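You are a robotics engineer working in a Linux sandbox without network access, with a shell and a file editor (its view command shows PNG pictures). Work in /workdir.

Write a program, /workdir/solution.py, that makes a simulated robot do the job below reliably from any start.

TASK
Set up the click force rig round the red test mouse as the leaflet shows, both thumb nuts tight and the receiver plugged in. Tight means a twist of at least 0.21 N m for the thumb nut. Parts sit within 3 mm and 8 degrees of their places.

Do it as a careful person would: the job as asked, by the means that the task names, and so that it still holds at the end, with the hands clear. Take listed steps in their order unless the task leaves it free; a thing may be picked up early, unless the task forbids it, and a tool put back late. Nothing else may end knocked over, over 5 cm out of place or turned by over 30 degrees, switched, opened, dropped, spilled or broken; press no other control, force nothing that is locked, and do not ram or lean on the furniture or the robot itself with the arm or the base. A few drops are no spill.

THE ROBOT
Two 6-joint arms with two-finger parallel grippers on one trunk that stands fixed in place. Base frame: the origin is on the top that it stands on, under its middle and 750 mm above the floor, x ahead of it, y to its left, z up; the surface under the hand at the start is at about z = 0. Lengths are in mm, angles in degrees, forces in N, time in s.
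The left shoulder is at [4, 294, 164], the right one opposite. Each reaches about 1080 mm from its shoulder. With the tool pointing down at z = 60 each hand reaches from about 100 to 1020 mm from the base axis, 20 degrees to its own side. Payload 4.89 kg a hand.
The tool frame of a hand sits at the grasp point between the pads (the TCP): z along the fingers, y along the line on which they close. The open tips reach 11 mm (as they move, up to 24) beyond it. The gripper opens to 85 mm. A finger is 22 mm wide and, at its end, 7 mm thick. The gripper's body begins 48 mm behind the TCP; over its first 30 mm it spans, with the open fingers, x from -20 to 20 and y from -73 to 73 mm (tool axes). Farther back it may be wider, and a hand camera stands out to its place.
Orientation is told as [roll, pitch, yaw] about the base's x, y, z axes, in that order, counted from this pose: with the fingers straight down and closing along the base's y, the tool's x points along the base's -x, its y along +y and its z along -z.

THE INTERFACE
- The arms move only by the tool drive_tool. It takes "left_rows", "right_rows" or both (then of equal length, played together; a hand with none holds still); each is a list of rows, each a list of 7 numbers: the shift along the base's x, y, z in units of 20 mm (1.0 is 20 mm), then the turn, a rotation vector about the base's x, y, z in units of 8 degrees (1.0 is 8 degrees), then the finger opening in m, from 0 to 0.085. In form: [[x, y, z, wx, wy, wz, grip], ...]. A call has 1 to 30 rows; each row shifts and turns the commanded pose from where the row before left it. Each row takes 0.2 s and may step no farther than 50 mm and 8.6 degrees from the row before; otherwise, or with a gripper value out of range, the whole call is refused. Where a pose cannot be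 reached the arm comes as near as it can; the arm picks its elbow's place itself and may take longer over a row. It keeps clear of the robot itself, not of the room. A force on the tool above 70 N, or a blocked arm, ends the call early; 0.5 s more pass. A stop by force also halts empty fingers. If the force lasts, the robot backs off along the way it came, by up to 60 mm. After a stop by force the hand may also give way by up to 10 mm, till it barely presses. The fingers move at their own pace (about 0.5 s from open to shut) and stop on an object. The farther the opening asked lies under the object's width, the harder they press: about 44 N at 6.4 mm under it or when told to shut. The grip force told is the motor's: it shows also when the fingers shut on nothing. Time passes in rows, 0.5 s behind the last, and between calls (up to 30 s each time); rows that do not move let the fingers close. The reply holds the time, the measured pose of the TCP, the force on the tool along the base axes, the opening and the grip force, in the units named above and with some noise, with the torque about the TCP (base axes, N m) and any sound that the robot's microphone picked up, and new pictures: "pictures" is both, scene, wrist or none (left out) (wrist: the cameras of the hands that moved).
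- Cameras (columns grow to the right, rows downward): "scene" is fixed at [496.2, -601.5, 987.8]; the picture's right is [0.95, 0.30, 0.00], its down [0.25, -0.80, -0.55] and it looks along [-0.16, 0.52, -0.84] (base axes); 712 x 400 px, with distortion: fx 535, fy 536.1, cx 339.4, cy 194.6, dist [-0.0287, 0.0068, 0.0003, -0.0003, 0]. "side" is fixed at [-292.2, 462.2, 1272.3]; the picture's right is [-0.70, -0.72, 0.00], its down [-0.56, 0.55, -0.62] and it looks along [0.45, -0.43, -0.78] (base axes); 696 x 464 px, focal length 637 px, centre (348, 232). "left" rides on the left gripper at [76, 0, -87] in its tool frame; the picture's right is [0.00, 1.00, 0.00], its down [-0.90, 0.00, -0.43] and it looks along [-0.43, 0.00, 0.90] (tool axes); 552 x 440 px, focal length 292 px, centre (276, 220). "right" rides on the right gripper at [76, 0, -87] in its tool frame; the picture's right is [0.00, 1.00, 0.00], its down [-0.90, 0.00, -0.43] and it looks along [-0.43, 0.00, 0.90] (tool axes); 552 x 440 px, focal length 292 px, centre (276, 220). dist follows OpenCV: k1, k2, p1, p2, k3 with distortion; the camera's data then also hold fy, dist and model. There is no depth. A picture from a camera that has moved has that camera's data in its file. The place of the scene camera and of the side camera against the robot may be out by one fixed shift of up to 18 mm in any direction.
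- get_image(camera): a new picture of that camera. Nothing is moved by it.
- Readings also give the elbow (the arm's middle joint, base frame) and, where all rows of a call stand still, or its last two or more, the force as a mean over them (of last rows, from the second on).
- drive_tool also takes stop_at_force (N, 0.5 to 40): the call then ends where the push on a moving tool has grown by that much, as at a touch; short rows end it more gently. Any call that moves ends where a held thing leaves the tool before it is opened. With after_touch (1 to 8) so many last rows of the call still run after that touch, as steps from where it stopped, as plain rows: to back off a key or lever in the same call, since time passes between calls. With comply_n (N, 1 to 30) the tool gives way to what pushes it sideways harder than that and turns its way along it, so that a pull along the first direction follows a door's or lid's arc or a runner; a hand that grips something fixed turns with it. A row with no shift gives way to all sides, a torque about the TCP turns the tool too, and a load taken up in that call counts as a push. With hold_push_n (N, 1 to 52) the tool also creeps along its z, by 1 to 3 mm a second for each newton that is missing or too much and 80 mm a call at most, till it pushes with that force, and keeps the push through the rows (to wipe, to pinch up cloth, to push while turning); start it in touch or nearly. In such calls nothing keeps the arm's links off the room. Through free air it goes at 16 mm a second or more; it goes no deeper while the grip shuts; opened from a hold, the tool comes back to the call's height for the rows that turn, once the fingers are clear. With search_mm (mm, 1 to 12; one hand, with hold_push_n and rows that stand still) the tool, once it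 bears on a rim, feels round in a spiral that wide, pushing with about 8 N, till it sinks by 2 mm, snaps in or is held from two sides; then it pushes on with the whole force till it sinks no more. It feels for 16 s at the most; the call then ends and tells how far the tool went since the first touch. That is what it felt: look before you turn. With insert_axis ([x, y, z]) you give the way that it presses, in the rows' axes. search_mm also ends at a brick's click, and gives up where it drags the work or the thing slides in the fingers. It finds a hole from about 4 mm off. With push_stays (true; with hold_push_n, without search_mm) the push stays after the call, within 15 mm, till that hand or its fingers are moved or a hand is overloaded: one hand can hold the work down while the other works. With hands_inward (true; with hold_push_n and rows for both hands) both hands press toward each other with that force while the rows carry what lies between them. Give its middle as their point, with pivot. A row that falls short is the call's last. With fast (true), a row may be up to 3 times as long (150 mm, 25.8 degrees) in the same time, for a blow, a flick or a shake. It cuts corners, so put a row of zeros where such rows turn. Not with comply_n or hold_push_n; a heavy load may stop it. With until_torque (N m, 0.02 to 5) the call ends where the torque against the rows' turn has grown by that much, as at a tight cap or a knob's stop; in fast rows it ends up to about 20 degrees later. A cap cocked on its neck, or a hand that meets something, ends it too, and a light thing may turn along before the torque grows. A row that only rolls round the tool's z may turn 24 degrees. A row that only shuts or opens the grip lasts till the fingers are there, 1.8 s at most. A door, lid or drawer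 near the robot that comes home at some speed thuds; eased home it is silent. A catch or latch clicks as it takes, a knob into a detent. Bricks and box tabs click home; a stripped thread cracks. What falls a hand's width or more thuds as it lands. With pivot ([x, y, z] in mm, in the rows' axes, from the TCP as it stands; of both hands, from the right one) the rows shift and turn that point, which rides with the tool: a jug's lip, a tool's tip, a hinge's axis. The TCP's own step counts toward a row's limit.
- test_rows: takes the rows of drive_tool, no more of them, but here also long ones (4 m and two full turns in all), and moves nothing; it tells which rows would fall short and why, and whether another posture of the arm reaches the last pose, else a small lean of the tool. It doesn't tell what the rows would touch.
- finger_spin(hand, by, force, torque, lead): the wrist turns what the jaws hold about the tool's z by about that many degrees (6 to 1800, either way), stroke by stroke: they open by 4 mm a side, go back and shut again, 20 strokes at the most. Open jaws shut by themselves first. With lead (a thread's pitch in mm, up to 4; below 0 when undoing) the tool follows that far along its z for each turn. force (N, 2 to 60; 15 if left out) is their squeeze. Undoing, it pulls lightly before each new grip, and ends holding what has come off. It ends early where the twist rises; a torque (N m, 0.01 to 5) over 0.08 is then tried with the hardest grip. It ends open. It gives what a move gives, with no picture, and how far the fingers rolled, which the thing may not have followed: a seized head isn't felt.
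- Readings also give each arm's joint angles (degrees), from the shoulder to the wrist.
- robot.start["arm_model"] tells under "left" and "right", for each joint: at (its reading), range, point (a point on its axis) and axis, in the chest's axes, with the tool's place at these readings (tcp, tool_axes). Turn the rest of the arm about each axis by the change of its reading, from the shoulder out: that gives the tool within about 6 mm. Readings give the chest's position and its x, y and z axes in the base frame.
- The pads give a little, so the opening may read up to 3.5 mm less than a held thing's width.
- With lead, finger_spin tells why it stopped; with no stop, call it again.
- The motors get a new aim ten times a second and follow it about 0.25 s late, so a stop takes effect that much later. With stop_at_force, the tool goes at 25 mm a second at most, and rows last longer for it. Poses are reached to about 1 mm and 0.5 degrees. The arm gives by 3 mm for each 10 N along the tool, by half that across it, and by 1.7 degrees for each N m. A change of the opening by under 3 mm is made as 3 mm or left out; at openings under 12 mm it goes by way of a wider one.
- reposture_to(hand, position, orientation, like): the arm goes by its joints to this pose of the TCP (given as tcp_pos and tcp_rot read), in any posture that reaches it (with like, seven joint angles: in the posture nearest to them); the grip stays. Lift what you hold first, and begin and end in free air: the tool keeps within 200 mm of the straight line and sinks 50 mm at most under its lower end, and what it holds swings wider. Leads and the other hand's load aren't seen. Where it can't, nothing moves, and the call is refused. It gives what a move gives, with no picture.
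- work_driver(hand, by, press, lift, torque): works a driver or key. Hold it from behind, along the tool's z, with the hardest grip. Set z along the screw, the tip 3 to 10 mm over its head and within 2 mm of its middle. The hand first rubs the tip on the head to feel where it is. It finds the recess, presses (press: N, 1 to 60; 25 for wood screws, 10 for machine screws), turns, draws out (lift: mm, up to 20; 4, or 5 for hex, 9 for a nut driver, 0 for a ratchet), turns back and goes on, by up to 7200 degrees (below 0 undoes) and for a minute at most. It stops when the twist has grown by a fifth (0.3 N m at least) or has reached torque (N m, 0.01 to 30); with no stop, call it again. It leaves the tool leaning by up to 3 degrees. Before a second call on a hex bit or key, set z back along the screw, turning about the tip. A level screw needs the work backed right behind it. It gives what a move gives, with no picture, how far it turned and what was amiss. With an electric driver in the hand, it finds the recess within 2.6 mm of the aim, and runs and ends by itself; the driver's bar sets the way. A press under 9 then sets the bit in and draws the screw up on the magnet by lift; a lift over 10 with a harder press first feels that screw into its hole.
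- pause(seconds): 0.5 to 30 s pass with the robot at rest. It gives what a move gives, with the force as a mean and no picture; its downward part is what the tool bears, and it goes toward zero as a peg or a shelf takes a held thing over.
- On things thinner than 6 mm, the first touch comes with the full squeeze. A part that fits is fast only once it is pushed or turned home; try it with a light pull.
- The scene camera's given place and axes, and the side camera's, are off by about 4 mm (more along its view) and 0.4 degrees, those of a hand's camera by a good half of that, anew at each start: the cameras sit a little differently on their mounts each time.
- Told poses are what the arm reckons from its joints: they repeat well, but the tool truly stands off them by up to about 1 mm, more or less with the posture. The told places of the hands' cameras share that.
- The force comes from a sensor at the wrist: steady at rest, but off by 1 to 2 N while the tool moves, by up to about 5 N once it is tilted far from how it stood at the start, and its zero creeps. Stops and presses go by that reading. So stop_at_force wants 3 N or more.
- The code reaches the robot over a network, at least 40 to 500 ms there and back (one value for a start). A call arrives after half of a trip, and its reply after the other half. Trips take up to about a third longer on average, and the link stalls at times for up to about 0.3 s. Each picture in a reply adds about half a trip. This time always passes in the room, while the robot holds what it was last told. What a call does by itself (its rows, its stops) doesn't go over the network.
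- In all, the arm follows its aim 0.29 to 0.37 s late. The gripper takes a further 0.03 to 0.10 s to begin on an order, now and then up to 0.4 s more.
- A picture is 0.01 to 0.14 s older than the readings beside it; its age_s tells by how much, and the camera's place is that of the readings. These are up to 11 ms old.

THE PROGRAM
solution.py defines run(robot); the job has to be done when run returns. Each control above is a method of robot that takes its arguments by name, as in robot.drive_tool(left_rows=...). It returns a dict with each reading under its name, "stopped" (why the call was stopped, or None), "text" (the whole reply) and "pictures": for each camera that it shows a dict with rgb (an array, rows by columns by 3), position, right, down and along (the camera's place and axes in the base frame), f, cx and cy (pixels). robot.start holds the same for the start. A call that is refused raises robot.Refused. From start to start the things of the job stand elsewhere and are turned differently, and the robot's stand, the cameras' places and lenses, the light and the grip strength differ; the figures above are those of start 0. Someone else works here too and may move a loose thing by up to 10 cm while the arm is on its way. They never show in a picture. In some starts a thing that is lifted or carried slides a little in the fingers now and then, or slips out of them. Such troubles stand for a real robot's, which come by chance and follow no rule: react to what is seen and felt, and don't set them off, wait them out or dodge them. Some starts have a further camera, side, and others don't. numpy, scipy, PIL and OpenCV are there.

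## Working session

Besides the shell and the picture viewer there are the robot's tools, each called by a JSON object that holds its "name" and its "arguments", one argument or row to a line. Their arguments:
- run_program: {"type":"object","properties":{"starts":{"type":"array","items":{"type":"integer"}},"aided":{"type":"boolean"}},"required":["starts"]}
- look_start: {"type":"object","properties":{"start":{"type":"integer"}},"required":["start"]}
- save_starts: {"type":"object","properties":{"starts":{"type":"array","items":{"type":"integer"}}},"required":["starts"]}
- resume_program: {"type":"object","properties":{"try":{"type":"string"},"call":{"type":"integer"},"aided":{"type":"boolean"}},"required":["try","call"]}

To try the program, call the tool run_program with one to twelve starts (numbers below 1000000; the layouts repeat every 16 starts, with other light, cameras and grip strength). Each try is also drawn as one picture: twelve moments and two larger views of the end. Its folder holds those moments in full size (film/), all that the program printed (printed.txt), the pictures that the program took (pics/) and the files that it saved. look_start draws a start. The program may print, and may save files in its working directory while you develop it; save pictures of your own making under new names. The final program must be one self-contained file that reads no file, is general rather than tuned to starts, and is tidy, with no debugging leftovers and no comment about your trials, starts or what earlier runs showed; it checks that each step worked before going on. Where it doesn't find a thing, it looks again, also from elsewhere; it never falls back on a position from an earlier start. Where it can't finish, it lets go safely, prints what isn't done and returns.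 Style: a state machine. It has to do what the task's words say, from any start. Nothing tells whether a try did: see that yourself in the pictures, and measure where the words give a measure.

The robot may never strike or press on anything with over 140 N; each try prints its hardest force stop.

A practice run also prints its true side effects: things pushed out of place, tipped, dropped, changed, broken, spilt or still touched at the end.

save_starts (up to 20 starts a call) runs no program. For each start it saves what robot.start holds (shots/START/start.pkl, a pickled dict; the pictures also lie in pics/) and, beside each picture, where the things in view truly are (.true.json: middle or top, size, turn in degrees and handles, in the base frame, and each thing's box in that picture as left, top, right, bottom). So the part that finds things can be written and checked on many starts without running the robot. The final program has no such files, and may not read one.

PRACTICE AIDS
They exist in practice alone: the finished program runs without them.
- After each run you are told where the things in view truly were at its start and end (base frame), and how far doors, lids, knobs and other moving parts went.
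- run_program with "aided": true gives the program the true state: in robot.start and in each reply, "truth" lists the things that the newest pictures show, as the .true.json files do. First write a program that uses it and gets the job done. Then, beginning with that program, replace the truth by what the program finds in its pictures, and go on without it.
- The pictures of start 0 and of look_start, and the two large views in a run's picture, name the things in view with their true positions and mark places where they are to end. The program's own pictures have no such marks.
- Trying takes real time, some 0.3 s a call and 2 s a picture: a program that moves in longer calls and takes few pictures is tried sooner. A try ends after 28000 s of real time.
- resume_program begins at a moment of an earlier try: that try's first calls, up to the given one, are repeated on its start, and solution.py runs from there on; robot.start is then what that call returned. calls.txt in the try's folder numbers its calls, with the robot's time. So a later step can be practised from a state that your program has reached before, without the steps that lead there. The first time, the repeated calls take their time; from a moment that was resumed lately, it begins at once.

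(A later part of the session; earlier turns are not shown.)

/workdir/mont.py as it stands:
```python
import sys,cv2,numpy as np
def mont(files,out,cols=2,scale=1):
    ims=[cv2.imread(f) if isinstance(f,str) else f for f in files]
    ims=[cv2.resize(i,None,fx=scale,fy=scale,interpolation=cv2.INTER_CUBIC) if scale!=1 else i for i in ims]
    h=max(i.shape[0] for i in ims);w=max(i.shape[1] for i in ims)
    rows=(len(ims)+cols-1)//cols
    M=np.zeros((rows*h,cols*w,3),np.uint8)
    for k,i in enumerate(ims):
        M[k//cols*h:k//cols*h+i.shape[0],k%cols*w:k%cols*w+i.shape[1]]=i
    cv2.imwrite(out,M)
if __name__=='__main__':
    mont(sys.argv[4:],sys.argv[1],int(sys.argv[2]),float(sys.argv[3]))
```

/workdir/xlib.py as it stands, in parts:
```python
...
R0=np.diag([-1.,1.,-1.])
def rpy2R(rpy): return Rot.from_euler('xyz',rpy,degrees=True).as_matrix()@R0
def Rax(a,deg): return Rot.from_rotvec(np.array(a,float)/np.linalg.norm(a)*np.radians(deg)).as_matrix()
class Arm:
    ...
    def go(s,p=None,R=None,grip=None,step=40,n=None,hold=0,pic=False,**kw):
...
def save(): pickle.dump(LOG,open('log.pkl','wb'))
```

View /workdir/v/a.png

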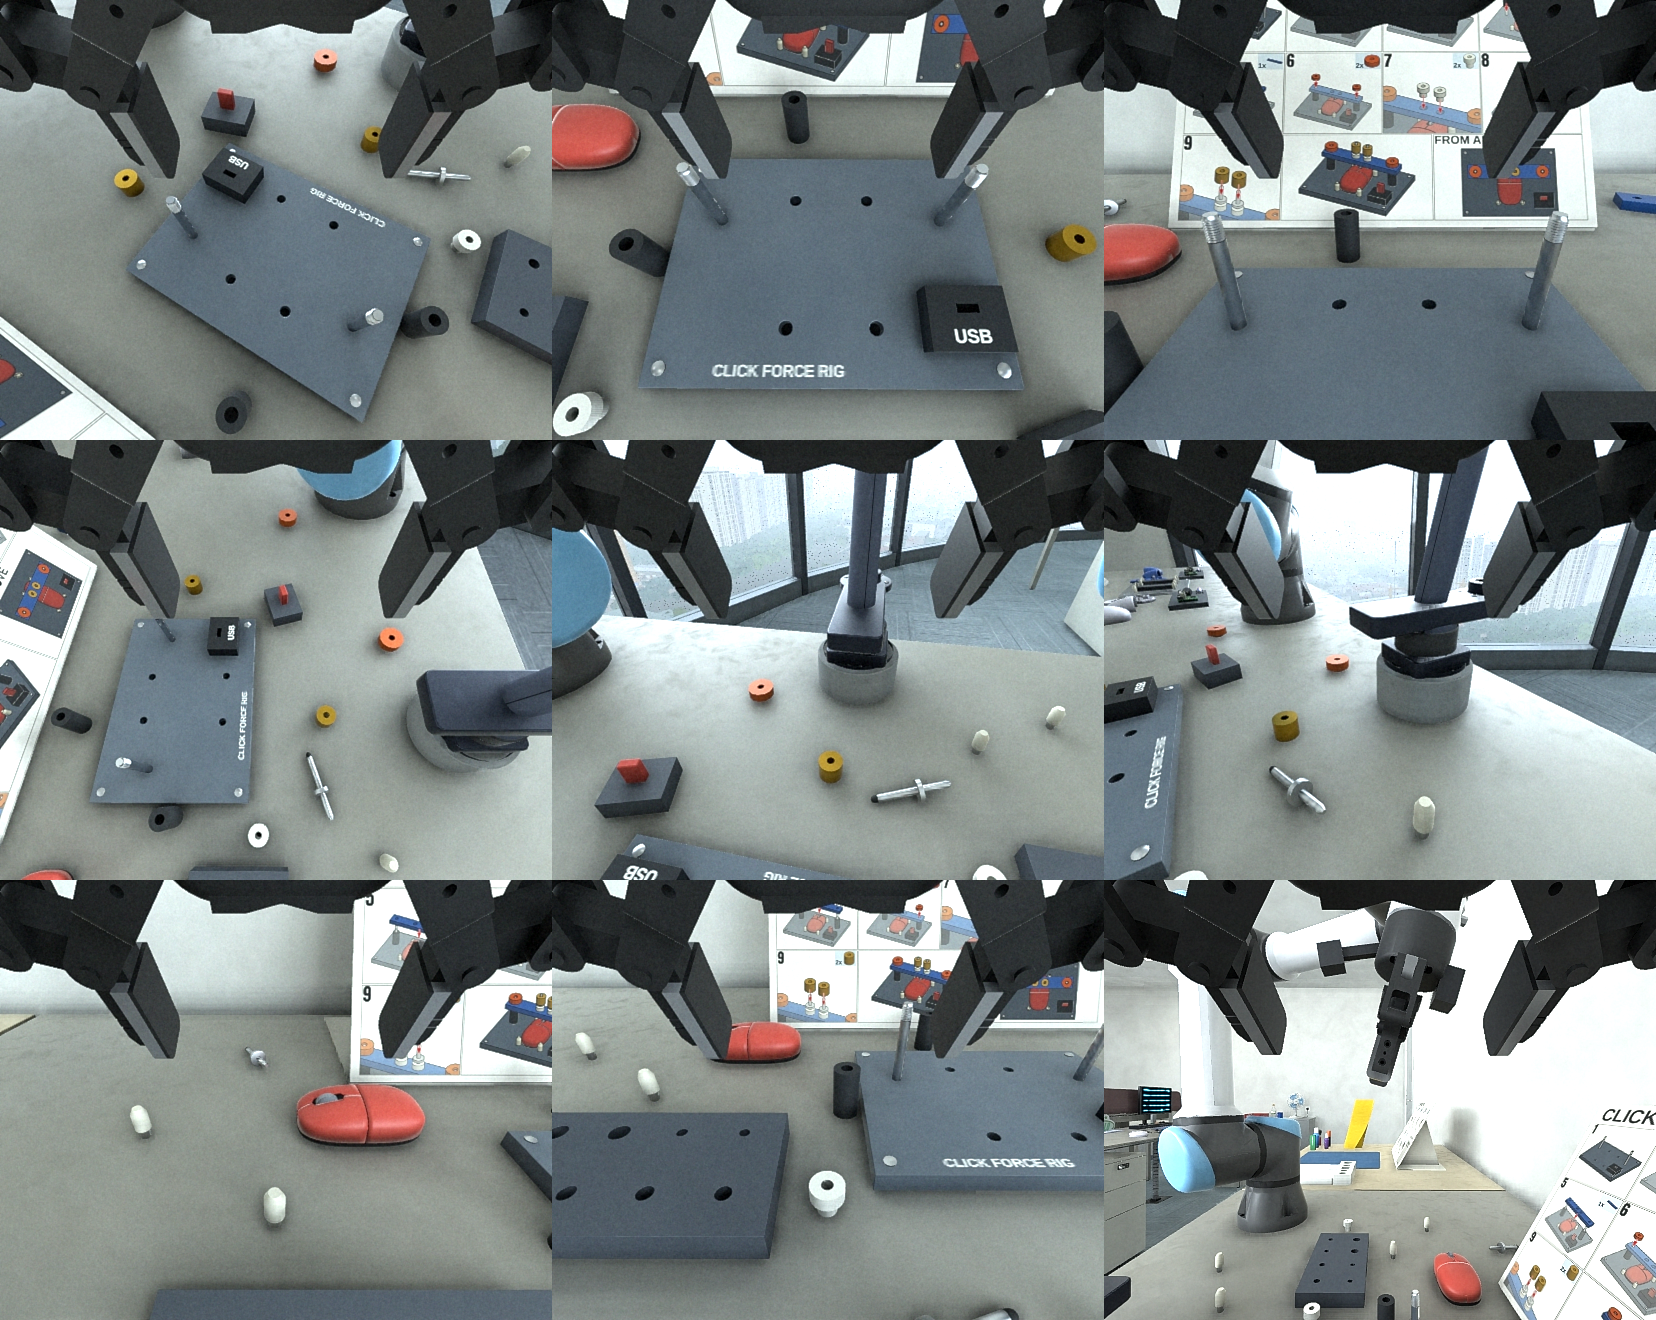

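```bash
cd /workdir; cat > meas.py <<'E'
import pickle,cv2,numpy as np
from scipy.optimize import least_squares
from xlib import *
from mont import mont
L=pickle.load(open('runs/004_start2/log.pkl','rb'))
class V:
    def __init__(s,d,c=None):
        c=c or list(d['pictures'])[0];p=d['pictures'][c];s.rgb=p['rgb'];s.c0=np.array(p['position']);
        A=np.array([p['right'],p['down'],p['along']]).T;u,_,vt=np.linalg.svd(A);s.A0=u@vt;s.f=p['f'];s.pp=np.array([p['cx'],p['cy']])-.5
        s.tp=np.array(d[c+'_tcp_pos']);s.tR=rpy2R(d[c+'_tcp_rot']);s.cal(np.zeros(6));s.d=d
    def cal(s,k):
        s.c=s.c0+s.A0@k[:3];s.A=s.A0@Rot.from_rotvec(np.radians(k[3:6])).as_matrix();return s
    def pr(s,P):
        q=(np.asarray(P,float)-s.c)@s.A;return q[...,:2]/q[...,2:]*s.f+s.pp
    def ray(s,uv): return np.c_[(np.atleast_2d(uv)-s.pp)/s.f,np.ones(len(np.atleast_2d(uv)))]@s.A.T
    def at(s,uv,z):
        r=s.ray(uv);return s.c+r*((z-s.c[2])/r[:,2:])
VS=[V(d) for d in L]
def fl(x,y): return np.array([551-x%552,439-y%440.])
def tri(obs):
    A=np.zeros((3,3));b=np.zeros(3)
    for v,uv in obs:
        r=v.ray(uv)[0];r/=np.linalg.norm(r);M=np.eye(3)-np.outer(r,r);A+=M;b+=M@v.c
    return np.linalg.solve(A,b)
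def dark(v,P,r):
    uv=v.pr(P);k=int(r*v.f/np.linalg.norm(P-v.c)*2.2)+4
    for it in range(3):
        x,y=int(round(uv[0])),int(round(uv[1]))
        g=v.rgb[y-k:y+k+1,x-k:x+k+1].mean(2)
        if g.shape!=(2*k+1,2*k+1):return None
        bg=np.median(g);lo=np.percentile(g,2)
        w=np.clip((bg*.8+lo*.2-g)/((bg-lo)*.5),0,1)
        if w[0].max()>.8 or w[-1].max()>.8 or w[:,0].max()>.8 or w[:,-1].max()>.8:
            if it: return None
        Y,X=np.mgrid[-k:k+1,-k:k+1];uv=np.array([x+(w*X).sum()/w.sum(),y+(w*Y).sum()/w.sum()])
    return uv
if __name__=='__main__':
    for v in VS[:3]+VS[17:18]: print((v.tR.T@(v.c-v.tp)).round(2),(v.tR.T@v.A).round(4).tolist())
    H0=[tri([(VS[6],fl(*a)),(VS[0],fl(*b))]) for a,b in [((795,201),(285,311)),((866,201),(230,279)),((785,328),(333,225)),((876,328),(281,199))]]
    print(np.round(H0,1))
    obs=[(v,j,dark(v,H0[j],4)) for v in VS[:13] for j in range(4)];obs=[o for o in obs if o[2] is not None]
    def res(x):
        for v in VS:v.cal(x[:6])
        return np.concatenate([v.pr(x[6+3*j:9+3*j])-uv for v,j,uv in obs]+[x[:3]/10,x[3:6]])
    r=least_squares(res,np.r_[np.zeros(6),np.ravel(H0)],loss='soft_l1',f_scale=.3)
    print(len(obs),r.x[:6].round(2),r.x[6:].reshape(4,3).round(2),r.fun[:-6].std());print(r.fun[:-6].round(2))
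    np.save('k2.npy',r.x[:6])
    ims=[np.clip((VS[i].rgb[::-1,::-1,::-1]/255.)**.6*330,0,255).astype(np.uint8)[:230,160:400] for i in (19,21,23,25,27,29)]
    mont(ims,'v/a.png',3,2)
E
python3 meas.py
```

```text
[ 7.650e+01  1.000e-02 -8.693e+01] [[-0.0004, -0.9019, -0.432], [1.0, -0.0012, 0.0016], [-0.002, -0.432, 0.9019]]
[ 76.     0.77 -87.07] [[0.001, -0.9023, -0.4311], [1.0, 0.001, 0.0002], [0.0003, -0.4311, 0.9023]]
[ 75.17   0.82 -86.86] [[-0.0003, -0.9026, -0.4306], [1.0, 0.0006, -0.002], [0.0021, -0.4306, 0.9026]]
[ 74.52  -1.43 -86.55] [[-0.0006, -0.903, -0.4297], [1.0, -0.0006, -0.0], [-0.0002, -0.4297, 0.903]]
[[352.1  -3.1  10.4]
 [352.5 -56.6  10.4]
 [262.3  -1.9  10. ]
 [262.5 -57.9  10.8]]
48 [ 1.09  1.78 -1.45  0.07  0.07  0.1 ] [[352.33  -3.53  14.23]
 [352.34 -56.43  14.28]
 [262.99  -2.11  14.19]
 [263.   -57.81  14.32]] 0.13435940317092154
[ 0.03 -0.18 -0.06 -0.07 -0.02 -0.1  -0.04 -0.05 -0.1   0.14  0.13  0.06
  0.13  0.08  0.06  0.03  0.06  0.14 -0.06 -0.05  0.13  0.15  0.16  0.08
 -0.09  0.28 -0.07  0.18 -0.14  0.2  -0.1   0.23  0.05 -0.02 -0.04  0.03
  0.02 -0.03 -0.04 -0.06 -0.   -0.08  0.12 -0.21  0.19 -0.12  0.15 -0.11
  0.07 -0.33 -0.01 -0.38  0.02 -0.26  0.05 -0.31 -0.32  0.09 -0.23  0.23
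 -0.2   0.02 -0.35  0.13 -0.   -0.   -0.06  0.01 -0.01 -0.01  0.01 -0.03
 -0.02  0.14  0.07  0.13  0.1   0.15  0.05  0.16  0.05  0.06  0.    0.08
  0.03 -0.04  0.03  0.02 -0.08 -0.14  0.01 -0.2  -0.02 -0.1   0.14 -0.24]
```

View /workdir/v/a.png

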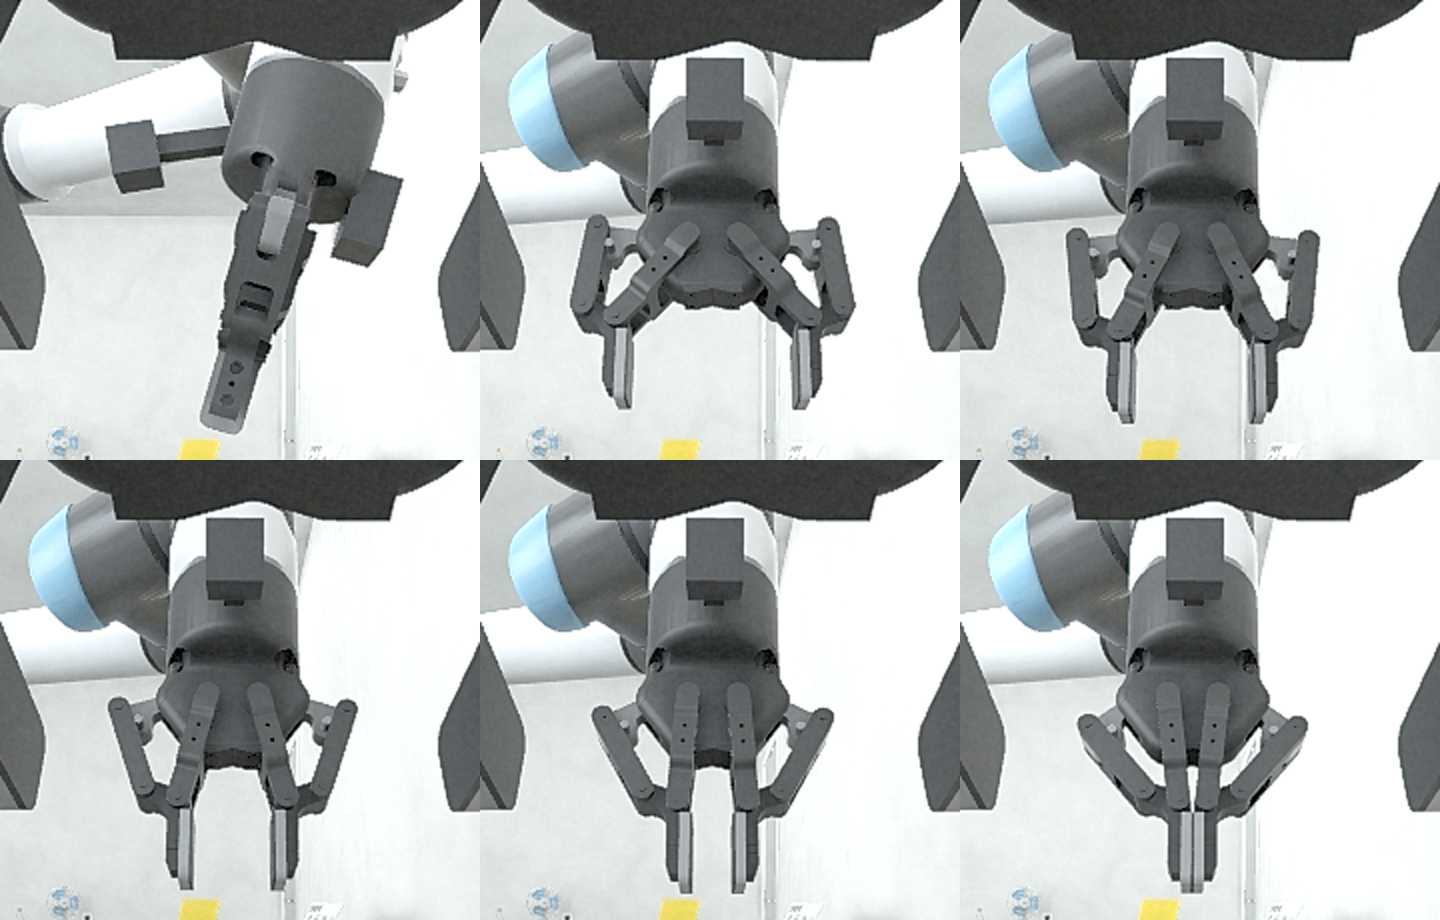

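```bash
cd /workdir; cat > m2.py <<'E'
from meas import *
np.set_printoptions(suppress=True,linewidth=200)
L3=pickle.load(open('runs/003_start2/log.pkl','rb'))
A=[v for v in VS+[V(d) for d in L3] if 'left' in v.d['pictures']]
M=np.vstack([np.c_[v.tR,np.eye(3)] for v in A[:9]]);b=np.concatenate([v.c0-v.tp for v in A[:9]])
x=np.linalg.lstsq(M,b,rcond=1e-2)[0];print(x)
m=np.array([x[0],x[1],-87.3])
for v in A[:18]+A[25::3]+[v for v in VS if 'right' in v.d['pictures']][-6:]: print(v.tp,(v.c0-v.tp-v.tR@m).round(2))
for s in range(6):
    d=pickle.load(open(f'shots/{s}/start.pkl','rb'))
    print([(V(d,c).c0-V(d,c).tp-V(d,c).tR@m).round(2) for c in ('left','right')])
E
python3 m2.py
```

```text
[ 75.68369303   0.07410836 -43.57875109   0.70319351   0.49458529  43.44255325]
[320.2 -28.7 170.1] [ 0.68  0.46 -0.37]
[320.2 -28.6 170. ] [ 0.69  0.31 -0.24]
[320.2 -28.7 170.6] [ 0.81  0.39 -0.44]
[320.2 -28.7 170.3] [ 0.64  0.39 -0.44]
[320.3 -28.7 170.1] [ 0.74  0.58 -0.3 ]
[320.7 -29.1 115.5] [ 0.67  0.58 -0.2 ]
[320.7 -29.2 115.3] [ 0.78  0.57 -0.1 ]
[320.9 -29.2 115. ] [ 0.65  0.52 -0.5 ]
[320.8 -29.3 115.4] [0.51 0.57 0.06]
[380.4 -29.1 130.6] [0.64 0.36 0.03]
[ 340.1 -109.2  110.9] [ 0.74  0.46 -0.37]
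[330.6 -29.2 110.6] [0.99 0.13 0.07]
[200.3   0.9 251.4] [ 0.54  0.27 -0.23]
[200.4   0.3 201.6] [ 0.6   0.56 -0.27]
[120.9 119.9 151.8] [ 0.75  0.3  -0.03]
[333.7 253.1 118.4] [1.12 0.21 0.04]
[228.6 105.4 103.5] [ 0.79  0.3  -0.17]
[298.6  57.7 298.5] [ 0.75  0.64 -0.11]
[490.5  90.1 210.1] [1.17 0.21 0.15]
[ 489.9 -150.2  210.2] [ 1.07  0.51 -0.15]
[460.    0.  150.6] [ 0.77  0.36 -0.35]
[430.   -0.2 110.1] [ 0.77  0.31 -0.15]
[329.8 -30.6 200.2] [ 0.84  0.39 -0.17]
[156.5  61.8  50. ] [ 0.74  0.49 -0.07]
[145.4  -9.6  50.1] [ 0.84  0.29 -0.27]
[306.9  92.4  79.2] [ 0.94  0.29 -0.07]
[ 299.4 -129.9  300.6] [1.44 1.18 0.83]
[ 299.4 -129.9  300.6] [1.44 1.18 0.83]
[ 236.6 -305.3  210.5] [1.27 0.88 0.66]
[ 559.7 -374.9  286.1] [0.84 1.06 0.72]
[ 544.3 -373.7  287.3] [1.05 0.86 0.91]
[ 505.8 -399.1  120. ] [0.85 0.81 0.74]
[array([-0.87,  0.07, -0.13]), array([-1.02,  0.33,  0.7 ])]
[array([0.48, 0.73, 0.1 ]), array([0.18, 0.93, 0.5 ])]
[array([ 0.78,  0.63, -0.3 ]), array([0.93, 0.63, 0.57])]
[array([ 0.68, -0.17, -0.3 ]), array([1.24, 0.16, 0.73])]
[array([ 0.58, -0.47, -0.2 ]), array([ 0.84, -0.94,  0.43])]
[array([-0.32,  0.73, -0.1 ]), array([-0.52,  0.93,  1.1 ])]
```

```bash
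cd /workdir; cat > m3.py <<'E'
from meas import *
np.set_printoptions(suppress=True,linewidth=200)
k=np.load('k2.npy')
L3=pickle.load(open('runs/003_start2/log.pkl','rb'));V3=[V(d) for d in L3]
for v in VS+V3:v.cal(k)
def plane(v,o,ex,ey,xr,yr,s=8,g=5,gain=1.0):
    X,Y=np.meshgrid(np.arange(xr[0],xr[1],1/s),np.arange(yr[1],yr[0],-1/s))
    P=np.array(o,float)+X[...,None]*ex+Y[...,None]*ey;uv=v.pr(P).astype(np.float32)
    im=cv2.remap(v.rgb[:,:,::-1],uv[...,0],uv[...,1],cv2.INTER_CUBIC)
    im=np.clip((im/255.)**.7*300*gain,0,255).astype(np.uint8)
    for x in range(int(np.ceil(xr[0]/g))*g,int(xr[1]),g):
        for y in range(int(np.ceil(yr[0]/g))*g,int(yr[1]),g):
            cv2.circle(im,(int((x-xr[0])*s),int((yr[1]-y)*s)),2 if x%(2*g)==0 and y%(2*g)==0 else 1,(0,255,0) if x and y else (255,0,255),-1)
        if x%(2*g)==0:cv2.putText(im,str(x),(int((x-xr[0])*s)-8,12),0,.35,(0,255,255))
    for y in range(int(np.ceil(yr[0]/g/2))*g*2,int(yr[1]),2*g):cv2.putText(im,str(y),(0,int((yr[1]-y)*s)+4),0,.35,(0,255,255))
    return im
def side(v,p,xr,yr,**k):
    d=np.r_[p[0]-v.c[0],p[1]-v.c[1],0];d/=np.linalg.norm(d)
    return plane(v,[p[0],p[1],0],np.array([d[1],-d[0],0]),np.array([0,0,1.]),xr,yr,**k)
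ex=np.array([0,-1.,0]);ey=np.array([1.,0,0])
if __name__=='__main__':
    T=lambda *o: tri([(VS[i],fl(x,y)) for i,x,y in o]).round(1)
    print('post tops',T((6,685,169),(0,376,316),(11,1210,214)),T((6,980,170),(0,172,200),(11,1559,215)))
    print('usb corners',T((6,927,286),(0,249,189)),T((6,1005,286),(0,204,171)),T((6,1018,353),(0,219,148)),'slot',T((6,967,308),(0,230,174)))
    print('corners',T((6,640,388),(0,430,239)),T((6,1023,390),(0,230,143)))
    print('mast',T((12,420,672),(13,828,632),(14,1350,607)),T((12,426,735),(13,883,636),(14,1374,622)))
    print('leaflet',tri([(V3[0],fl(127,297)),(V3[13],fl(100,158))]),tri([(V3[0],fl(426,297)),(V3[13],fl(453,158))]))
    mont([plane(VS[6],[307.7,-30,14.25],ex,ey,(-115,115),(-95,95),s=4,g=10),plane(VS[10],[307.7,-30,34.25],ex,ey,(40,110),(-65,0),s=10,gain=1.6)],'v/a.png',2)
E
python3 m3.py
```

```text
post tops [336.2  47.7  78.4] [ 335.1 -106.7   79.1]
usb corners [282.7 -80.9  42.8] [ 284.3 -128.3   37.4] [ 249.7 -135.5   26.4] slot [ 272.8 -107.3   32.4]
corners [230.5  80.   11.2] [ 230.8 -138.6   14.3]
mast [ 73.6 -23.8 106.2] [ 78.6  29.1 107.2]
leaflet [460.17469819 169.28586621  22.06094489] [ 461.22710302 -230.7372274    20.19229048]
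```

View /workdir/v/a.png

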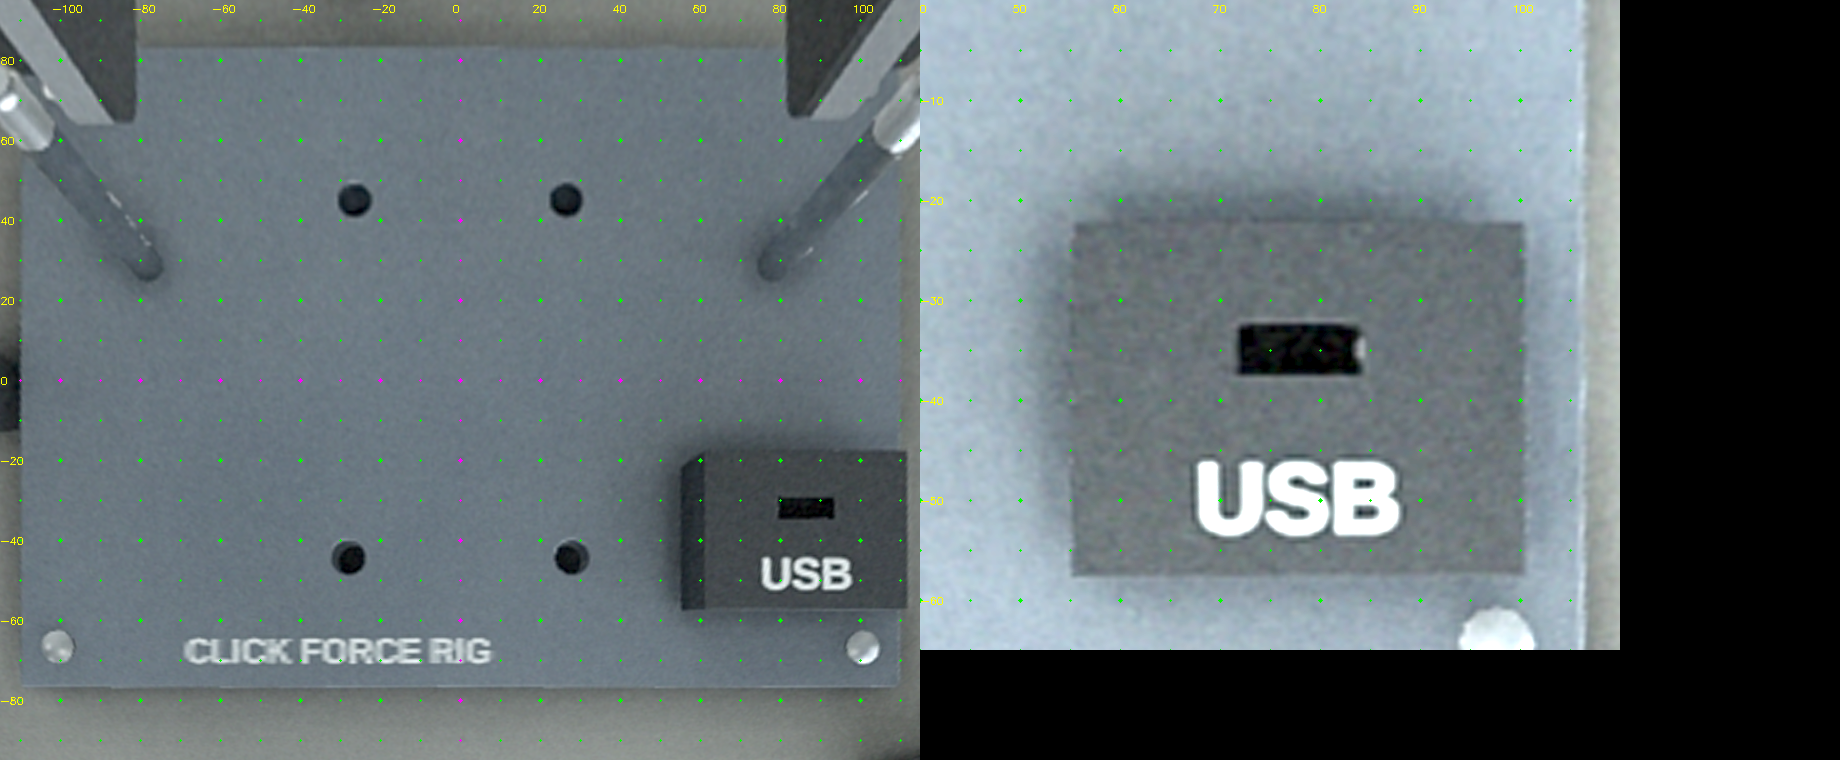

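```bash
cd /workdir; cat > m4.py <<'E'
from m3 import *
o=np.array([.75,.45])
ims=[side(VS[15],np.array([398,358])+o,(-15,15),(-10,50),s=10),side(VS[16],np.array([323,255])+o,(-15,15),(-10,50),s=10),side(V3[16],np.array([218,107])+o,(-15,15),(-10,50),s=10),
side(V3[10],np.array([427,-1])+o,(-15,15),(-10,50),s=10,gain=1.4),side(VS[11],[336.5,48],(-15,15),(35,95),s=10),side(V3[20],np.array([320,-201])+o,(-15,15),(-10,50),s=10)]
a=np.hstack(ims)
c=VS[14].at(fl(1337,661),15)[0];print(c)
u=np.array([np.cos(np.radians(-164+90)),np.sin(np.radians(-164+90)),0]);w=np.cross([0,0,1],u);u=u*np.cos(np.radians(9))-np.array([0,0,np.sin(np.radians(9))])
b=np.hstack([plane(V3[17],[157.7,62.5,8],u,w,(-45,45),(-20,20),s=10),side(VS[14],c,(-25,25),(-12,28),s=10),plane(V3[19],[145.7,-8.5,18],ex,ey,(-20,20),(-20,20),s=10)])
c=np.hstack([plane(V3[21],[412.7,187.5,16],ex,ey,(-60,60),(-40,40),s=5),plane(VS[15],[412.7,187.5,0],ex,np.array([0,0,1.]),(-60,60),(-25,55),s=5),plane(V3[20],[193.7,-164.5,20],ex,ey,(-60,60),(-40,40),s=5)])
cv2.imwrite('v/a.png',np.vstack([a,b,c]))
E
python3 m4.py
```

```text
[  57.02888531 -105.00497057   15.        ]
```

View /workdir/v/a.png

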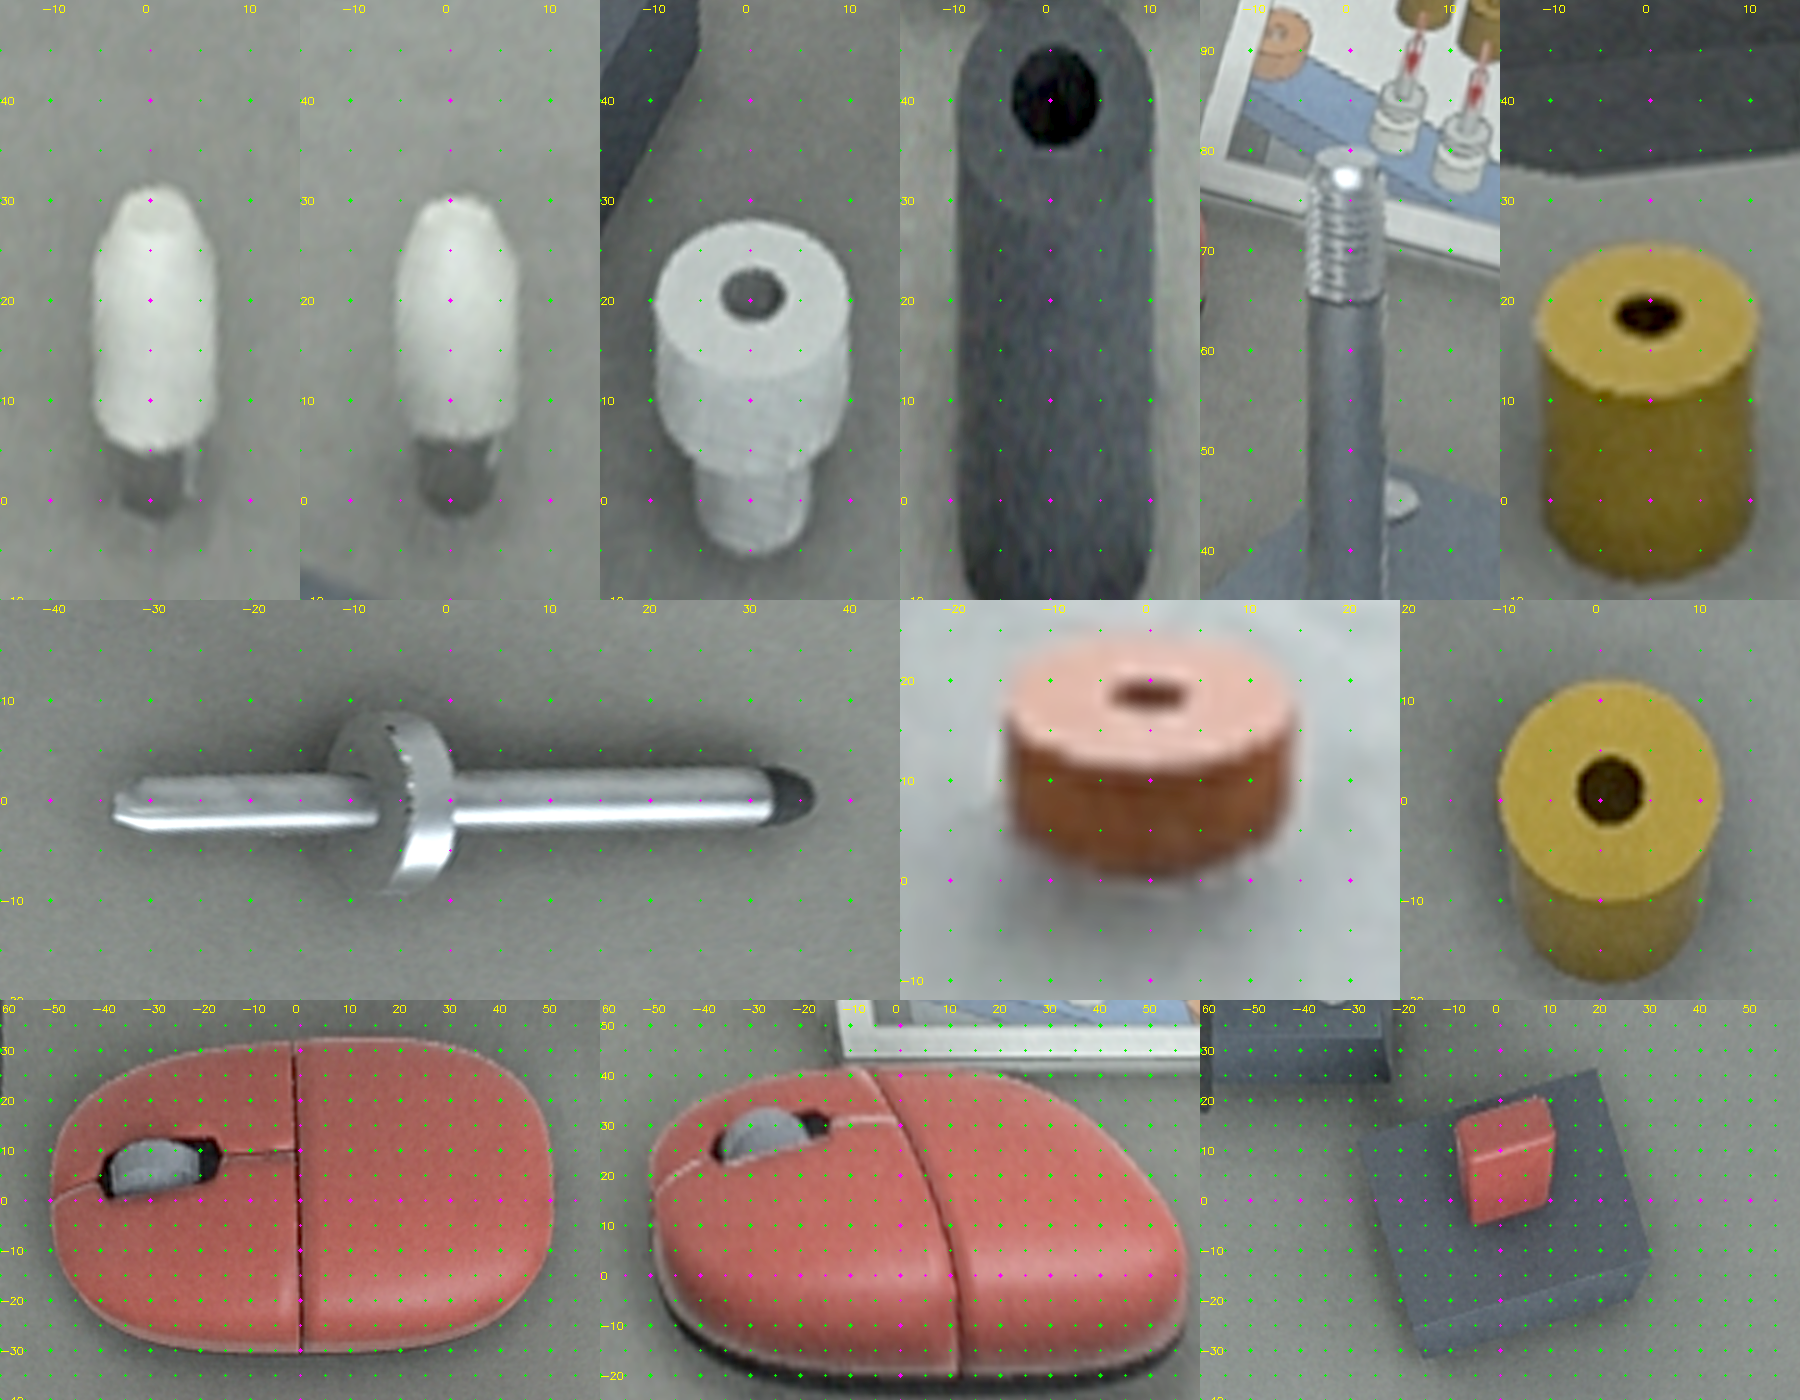

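```bash
cd /workdir; df -h . | tail -1; free -g | head -2; mkdir -p src; cat > src/10_geometry.py <<'E'
"""Sets up the click force rig round the red test mouse, in the order of its leaflet.

Lengths are in mm, angles in degrees, forces in N. A pose is a 4 x 4 matrix in the base frame.
"""
import itertools
from dataclasses import dataclass, field

import cv2
import numpy as np
from scipy.optimize import least_squares
from scipy.spatial import ConvexHull, cKDTree
from scipy.spatial.transform import Rotation

# ---------------------------------------------------------------------------- geometry

X, Y, Z = np.eye(3)


class Trouble(Exception):
    """A step did not work out as planned."""


def shift(*vector):
    pose = np.eye(4)
    pose[:3, 3] = np.ravel(vector)
    return pose


def turn(axis, degrees=1.0):
    """The rotation about the axis by its length times the degrees."""
    pose = np.eye(4)
    pose[:3, :3] = cv2.Rodrigues(np.radians(degrees) * np.asarray(axis, float))[0]
    return pose


def apply(pose, points):
    return np.asarray(points, float) @ pose[:3, :3].T + pose[:3, 3]


def inverse(pose):
    return np.linalg.inv(pose)


def unit(vectors):
    return vectors / (np.linalg.norm(vectors, axis=-1, keepdims=True) + 1e-12)


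def heading(vector):
    return float(np.degrees(np.arctan2(vector[1], vector[0])))


def wrapped(degrees, period=360.0):
    return (degrees + period / 2) % period - period / 2


def rotation_between(start, end):
    """The rotation vector, in degrees and base axes, that turns one pose into the other."""
    return Rotation.from_matrix(end[:3, :3] @ start[:3, :3].T).as_rotvec(degrees=True)


def distance(first, second):
    return float(np.linalg.norm(first[:3, 3] - second[:3, 3]))


def raised(pose, height):
    return shift(0, 0, height) @ pose


def upright(point, yaw=0.0):
    return shift(point) @ turn(Z, yaw)


def tool_pose(point, yaw=0.0, lean=0.0):
    """The tool pointing down; a positive lean raises its camera's side."""
    return upright(point, yaw) @ turn(Y, 180.0 + lean)


def box_corners(low, high):
    return np.array(list(itertools.product(*zip(low, high))), float)


def box_distance(points, boxes):
    """Signed distances, points by boxes; a box is its lowest and its highest corner."""
    over = np.maximum(boxes[:, 0] - points[..., None, :], points[..., None, :] - boxes[:, 1])
    return np.linalg.norm(np.maximum(over, 0), axis=-1) + np.minimum(over.max(axis=-1), 0)


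def circle(radius, z=0.0, centre=(0.0, 0.0), count=32):
    angles = np.arange(count) * 2 * np.pi / count
    return np.c_[centre[0] + radius * np.cos(angles), centre[1] + radius * np.sin(angles), np.full(count, z)]


def rectangle(half_x, half_y, z, centre=(0.0, 0.0)):
    return np.array([[centre[0] + a * half_x, centre[1] + b * half_y, z]
                     for a, b in ((1, 1), (-1, 1), (-1, -1), (1, -1))], float)


E
cat > src/20_body.py <<'E'
# ---------------------------------------------------------------------------- the robot's body

CAMERA_MOUNT = shift(75.7, 0, -87.3) @ turn(Y, -25.55) @ turn(Z, 90)
WIDE_OPEN = 85.0


def tip_reach(gap):
    """How far the finger tips, which swing on links, reach beyond the TCP."""
    return float(np.sqrt(57.15 ** 2 - (gap / 2 - 5.6) ** 2)) - 32.9


def hand_boxes(gap):
    """The hand as boxes in the tool frame; the first two are the pads."""
    tip, half = tip_reach(gap), gap / 2
    finger = [(11, half, half + 7.5, tip - 38, tip),
              (8, half, half + 14.5, tip - 38, tip - 6),
              (14, half, half + 29, tip - 56, tip - 36),
              (20, min(half, 22), max(half + 31, 54), -58, tip - 44),
              (20, 0, max(half + 31, 66), -98, -56)]
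    boxes = []
    for half_x, inner, outer, back, front in finger:
        boxes += [[(-half_x, inner, back), (half_x, outer, front)], [(-half_x, -outer, back), (half_x, -inner, front)]]
    boxes += [[(-32, -42, -85), (32, 42, -56)], [(-40, -42, -150), (40, 42, -80)],
              [(-64, -17, -118), (-30, 17, -64)], [(30, -17, -128), (104, 17, -80)]]
    return np.array(boxes, float)


def beads(start, end, radius, count):
    """Balls (x, y, z, radius) in a row, for a batch of poses."""
    share = np.linspace(0, 1, count)[:, None]
    centres = start[..., None, :] * (1 - share) + end[..., None, :] * share
    return np.concatenate([centres, np.full(centres.shape[:-1] + (1,), float(radius))], axis=-1)


def ball_gap(first, second):
    """The least gap between two sets of balls, for each pose of the batch."""
    apart = np.linalg.norm(first[..., :, None, :3] - second[..., None, :, :3], axis=-1)
    return (apart - first[..., :, None, 3] - second[..., None, :, 3]).min(axis=(-1, -2))


class Linkage:
    """An arm's kinematics in its working posture, elbow up and wrist ahead."""
    UPPER, FORE, SIDESTEP, WRIST, TOOL = 425.0, 392.0, 134.0, 100.0, 242.0

    def __init__(self, model, chest):
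        self.foot = np.add(chest, model["point"][0])
        self.sense = float(np.sign(model["axis"][0][2]))
        self.limits = np.delete(np.array(model["range"]), 2, axis=0)

    def solve(self, poses, gap):
        """Joint angles and the balls that fill each limb, for a batch of tool poses."""
        tcp, across, closing, along = (poses[:, :3, k] for k in (3, 0, 1, 2))
        knuckle = tcp - self.TOOL * along
        flat = knuckle - self.foot
        radius = np.maximum(np.hypot(flat[:, 0], flat[:, 1]), self.SIDESTEP)
        swing = np.arctan2(flat[:, 1], flat[:, 0]) - self.sense * np.arcsin(self.SIDESTEP / radius)
        ahead = np.c_[np.cos(swing), np.sin(swing), 0 * swing]
        aside = self.sense * np.cross(Z, ahead)
        wrist_axis = self.sense * unit(np.cross(along, aside))
        wrist = knuckle - self.WRIST * wrist_axis
        out, up = ((wrist - self.foot) * ahead).sum(1), wrist[:, 2] - self.foot[2]
        cosine = (out ** 2 + up ** 2 - self.UPPER ** 2 - self.FORE ** 2) / (2 * self.UPPER * self.FORE)
        bend = np.arccos(np.clip(cosine, -1, 1))
        lift = np.arctan2(out, up) - np.arctan2(self.FORE * np.sin(bend), self.UPPER + self.FORE * np.cos(bend))
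        nod = lift + bend + np.arctan2(wrist_axis[:, 2], (wrist_axis * ahead).sum(1))
        cant = np.arccos(np.clip((along * aside).sum(1), -1, 1))
        roll = self.sense * np.arctan2((wrist_axis * closing).sum(1), -(wrist_axis * across).sum(1))
        joints = np.degrees(np.c_[self.sense * swing, lift, bend, nod, cant, roll])

        foot = self.foot + 0 * tcp
        elbow = foot + self.UPPER * (np.sin(lift)[:, None] * ahead + np.cos(lift)[:, None] * Z)
        spread = (gap / 2 + 8) * closing
        limbs = {
            "shoulder": [beads(foot - 130 * Z, foot + 20 * Z, 62, 5), beads(foot + 40 * aside, foot + 158 * aside, 60, 4)],
            "upper": [beads(foot + 138 * aside, elbow + 138 * aside, 50, 11),
                      beads(elbow + 27 * aside, elbow + 147 * aside, 56, 3)],
            "fore": [beads(elbow + 7 * aside, wrist - 127 * aside, 40, 11)],
            "wrist": [beads(wrist - 147 * aside, wrist, 40, 5), beads(wrist - 10 * wrist_axis, knuckle, 40, 4),
                      beads(knuckle - 20 * along, knuckle + 80 * along, 40, 4)],
            "hand": [beads(tcp - 140 * along, tcp - 90 * along, 42, 3),
                     beads(tcp - 105 * along + 84 * across, tcp - 90 * along - 46 * across, 26, 2),
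                     beads(tcp - 72 * along - 46 * closing, tcp - 72 * along + 46 * closing, 26, 2),
                     beads(tcp - 32 * along + spread + 8 * closing, tcp + 10 * along + spread, 15, 3),
                     beads(tcp - 32 * along - spread - 8 * closing, tcp + 10 * along - spread, 15, 3)],
        }
        return joints, {name: np.concatenate(rows, axis=1) for name, rows in limbs.items()}


E
cat > x1.py <<'E'
def run(robot):
    import time
    L=Arm(robot,'left');R=Arm(robot,'right')
    R.go([350,-650,330])
    L.go([350,150,300],hold=3)
    rg=np.random.default_rng(0);out=[]
    for i in range(500):
        p=np.array([rg.uniform(-60,420),rg.uniform(-200,500),300]);yaw=rg.uniform(-190,140)
        if i%3==0:p[:2]=rg.uniform(-60,170),rg.uniform(-170,170)
        lean=0 if i%2 else rg.uniform(-20,50)
        Rm=Rax([0,0,1],yaw)@Rax([0,1,0],lean)@R0
        w=Rax([0,0,1],yaw)@np.array([0,lean,0])/8
        rows=[[0,0,0,0,0,yaw/8,.03],[0,0,0,*w,.03],[*((p-L.cp)/20),0,0,0,.03],[0,0,-14,0,0,0,.03]]
        out.append((p,yaw,lean,robot.test_rows(left_rows=np.array(rows).tolist())['text']))
    pickle.dump(out,open('tr.pkl','wb'))
    L.go([330,0,150],hold=3)
    for d in [(0,0,0),(0,0,0),(.3,0,0),(.3,0,0),(.3,0,0),(-.3,0,0),(-.3,0,0),(-.3,0,0),(0,.3,0),(0,.3,0),(0,.3,0),(0,-.3,0),(0,-.3,0),(0,-.3,0),(0,0,-5),(0,0,-5),(0,0,-20),(0,0,5),(0,0,20),(5,0,0),(-5,0,0),(0,5,0),(0,-5,0)]:
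        L.go(L.cp+d)
    for g in (0,20,40,60,85):
        L.go([310,-30,50],grip=g,hold=3)
        d=L.go([310,-30,15],step=1.5,stop_at_force=4)
        print(d['text'].split('chest axes')[1]); L.go(hold=2)
    L.go([310,-30,100])
    for g in (85,60,40,25,12,0): L.go(grip=g,hold=4,pic=True)
    save()
E
cat xlib.py x1.py > solution.py
```

```text
/dev/vda        252G  1.5G   80G   2% /
               total        used        free      shared  buff/cache   available
Mem:               3           0           3           0           0           3
```

{"name": "run_program", "arguments": {
  "starts": [2],
  "aided": true
}}

```text
start 2: the program ran to its end; ended at 112 s after 548 calls; force stops 0; side effects: none; picture: runs/005_start2/film.png
truly, at the start (base frame, mm): locating pin middle [49.0, 215.0, 14.0], turned -43.0 degrees; locating pin middle [398.0, 358.0, 14.0], turned -57.0 degrees; locating pin middle [98.0, 129.0, 14.0], turned -65.0 degrees; locating pin middle [323.0, 255.0, 14.0], turned 157.0 degrees; red test mouse middle [412.0, 187.0, 16.0], turned 2.0 degrees; guide bridge middle [506.0, -399.0, 6.0], turned 67.0 degrees; spacer middle [427.0, -1.0, 20.0], turned -135.0 degrees; guide bush middle [218.0, 107.0, 10.0], turned 19.0 degrees; plunger middle [157.0, 62.0, 8.0], turned -164.0 degrees; ring weight middle [320.0, -201.0, 9.0], turned 108.0 degrees; spacer middle [307.0, 93.0, 20.0], turned -117.0 degrees; guide bush middle [235.0, 361.0, 10.0], turned -173.0 degrees; plunger middle [523.0, 277.0, 8.0], turned -66.0 degrees; ring weight middle [145.0, -9.0, 9.0], turned 11.0 degrees; red receiver middle [193.0, -165.0, 26.0], turned -74.0 degrees; thumb nut middle [184.0, -339.0, 8.0], turned -76.0 degrees
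truly, at the end (base frame, mm): locating pin middle [49.0, 215.0, 14.0], turned -43.0 degrees; locating pin middle [398.0, 358.0, 14.0], turned -57.0 degrees; locating pin middle [98.0, 129.0, 14.0], turned -65.0 degrees; locating pin middle [323.0, 255.0, 14.0], turned 157.0 degrees; red test mouse middle [412.0, 187.0, 16.0], turned 2.0 degrees; guide bridge middle [506.0, -399.0, 6.0], turned 67.0 degrees; spacer middle [427.0, -1.0, 20.0], turned -135.0 degrees; guide bush middle [218.0, 107.0, 10.0], turned 19.0 degrees; plunger middle [157.0, 62.0, 8.0], turned -164.0 degrees; ring weight middle [320.0, -201.0, 9.0], turned 108.0 degrees; spacer middle [307.0, 93.0, 20.0], turned -117.0 degrees; guide bush middle [235.0, 361.0, 10.0], turned -173.0 degrees; plunger middle [523.0, 277.0, 8.0], turned -66.0 degrees; ring weight middle [145.0, -9.0, 9.0], turned 11.0 degrees; red receiver middle [193.0, -165.0, 26.0], turned -74.0 degrees; thumb nut middle [184.0, -339.0, 8.0], turned -76.0 degrees
ed; the commanded pose now lies on the row's line, as far along as the tool got
left t 90.8 cmd [310.2 -30.5  33. ] at [310.2 -30.5  33. ] [0.0, 0.0, 0.0] gap 60.0 0.1 F [-0.3  0.   0.5] J [45.9, 18.6, 0.0, 119.5, 138.1, 90.0, 45.9]
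: [[1.0, 0.0, 0.0], [0.0, 1.0, 0.0], [0.0, 0.0, 1.0]]
stopped in row 14 (left hand): the force on the tool changed by as much as was asked; the commanded pose now lies on the row's line, as far along as the tool got
left t 92.1 cmd [310.2 -30.5  33. ] at [310.2 -30.6  33. ] [0.0, 0.0, 0.0] gap 60.0 0.2 F [-0.2  0.   0.4] J [45.9, 18.6, 0.0, 119.5, 138.1, 90.0, 45.9]
left t 93.6 cmd [310. -30.  50.] at [310.  -30.   49.6] [0.0, 0.0, 0.0] gap 84.9 0.0 F [-0.1 -0.1 -0.9] J [45.9, 16.7, 0.0, 118.8, 135.4, 90.0, 45.9]
STOP stopped in row 19 (left hand): the force on the tool changed by as much as was asked; the commanded pose now lies on the row's line, as far along as the tool got
left t 97.9 cmd [309.9 -29.9  25.1] at [309.9 -29.9  25.1] [0.0, 0.0, 0.0] gap 85.2 0.4 F [-0.4 -0.6  0.5] J [45.9, 19.5, 0.0, 119.9, 139.4, 90.0, 45.9]
: [[1.0, 0.0, 0.0], [0.0, 1.0, 0.0], [0.0, 0.0, 1.0]]
stopped in row 19 (left hand): the force on the tool changed by as much as was asked; the commanded pose now lies on the row's line, as far along as the tool got
left t 99.2 cmd [309.9 -29.9  25.1] at [309.9 -29.9  25.1] [0.0, 0.0, 0.0] gap 84.9 0.3 F [-0.1 -0.5  0.2] J [45.9, 19.5, 0.0, 119.9, 139.4, 90.0, 45.9]
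left t 100.3 cmd [310. -30. 100.] at [309.5 -29.5 100.1] [-0.1, -0.1, 0.0] gap 84.9 0.1 F [-0.4 -0.3 -0.7] J [45.9, 11.5, 0.0, 115.9, 127.6, 90.0, 45.9]
left t 102.0 cmd [310. -30. 100.] at [309.5 -29.5  99.7] [0.0, 0.0, 0.0] gap 84.9 0.0 F [-0.4 -0.3 -0.6] J [45.9, 11.6, 0.0, 115.9, 127.5, 90.0, 45.9]
left t 104.0 cmd [310. -30. 100.] at [309.5 -29.5  99.7] [0.0, 0.0, 0.0] gap 60.0 0.2 F [-0.7 -0.5 -0.4] J [45.9, 11.6, 0.0, 115.9, 127.5, 90.0, 45.9]
left t 105.9 cmd [310. -30. 100.] at [309.5 -29.5  99.7] [0.0, 0.0, 0.0] gap 39.9 0.0 F [-0.2 -0.5 -0.6] J [45.9, 11.6, 0.0, 115.9, 127.5, 90.0, 45.9]
left t 108.0 cmd [310. -30. 100.] at [309.5 -29.5  99.7] [0.0, 0.0, 0.0] gap 24.9 0.0 F [-0.7 -0.3 -0.6] J [45.9, 11.6, 0.0, 115.9, 127.5, 90.0, 45.9]
left t 110.0 cmd [310. -30. 100.] at [309.5 -29.5  99.7] [0.0, 0.0, 0.0] gap 12.0 0.1 F [-0.7 -0.3 -0.5] J [45.9, 11.6, 0.0, 115.9, 127.5, 90.0, 45.9]
left t 111.9 cmd [310. -30. 100.] at [309.5 -29.5  99.7] [0.0, 0.0, 0.0] gap 0.0 24.0 F [-0.4 -0.2 -0.7] J [45.9, 11.6, 0.0, 115.9, 127.5, 90.0, 45.9]
```

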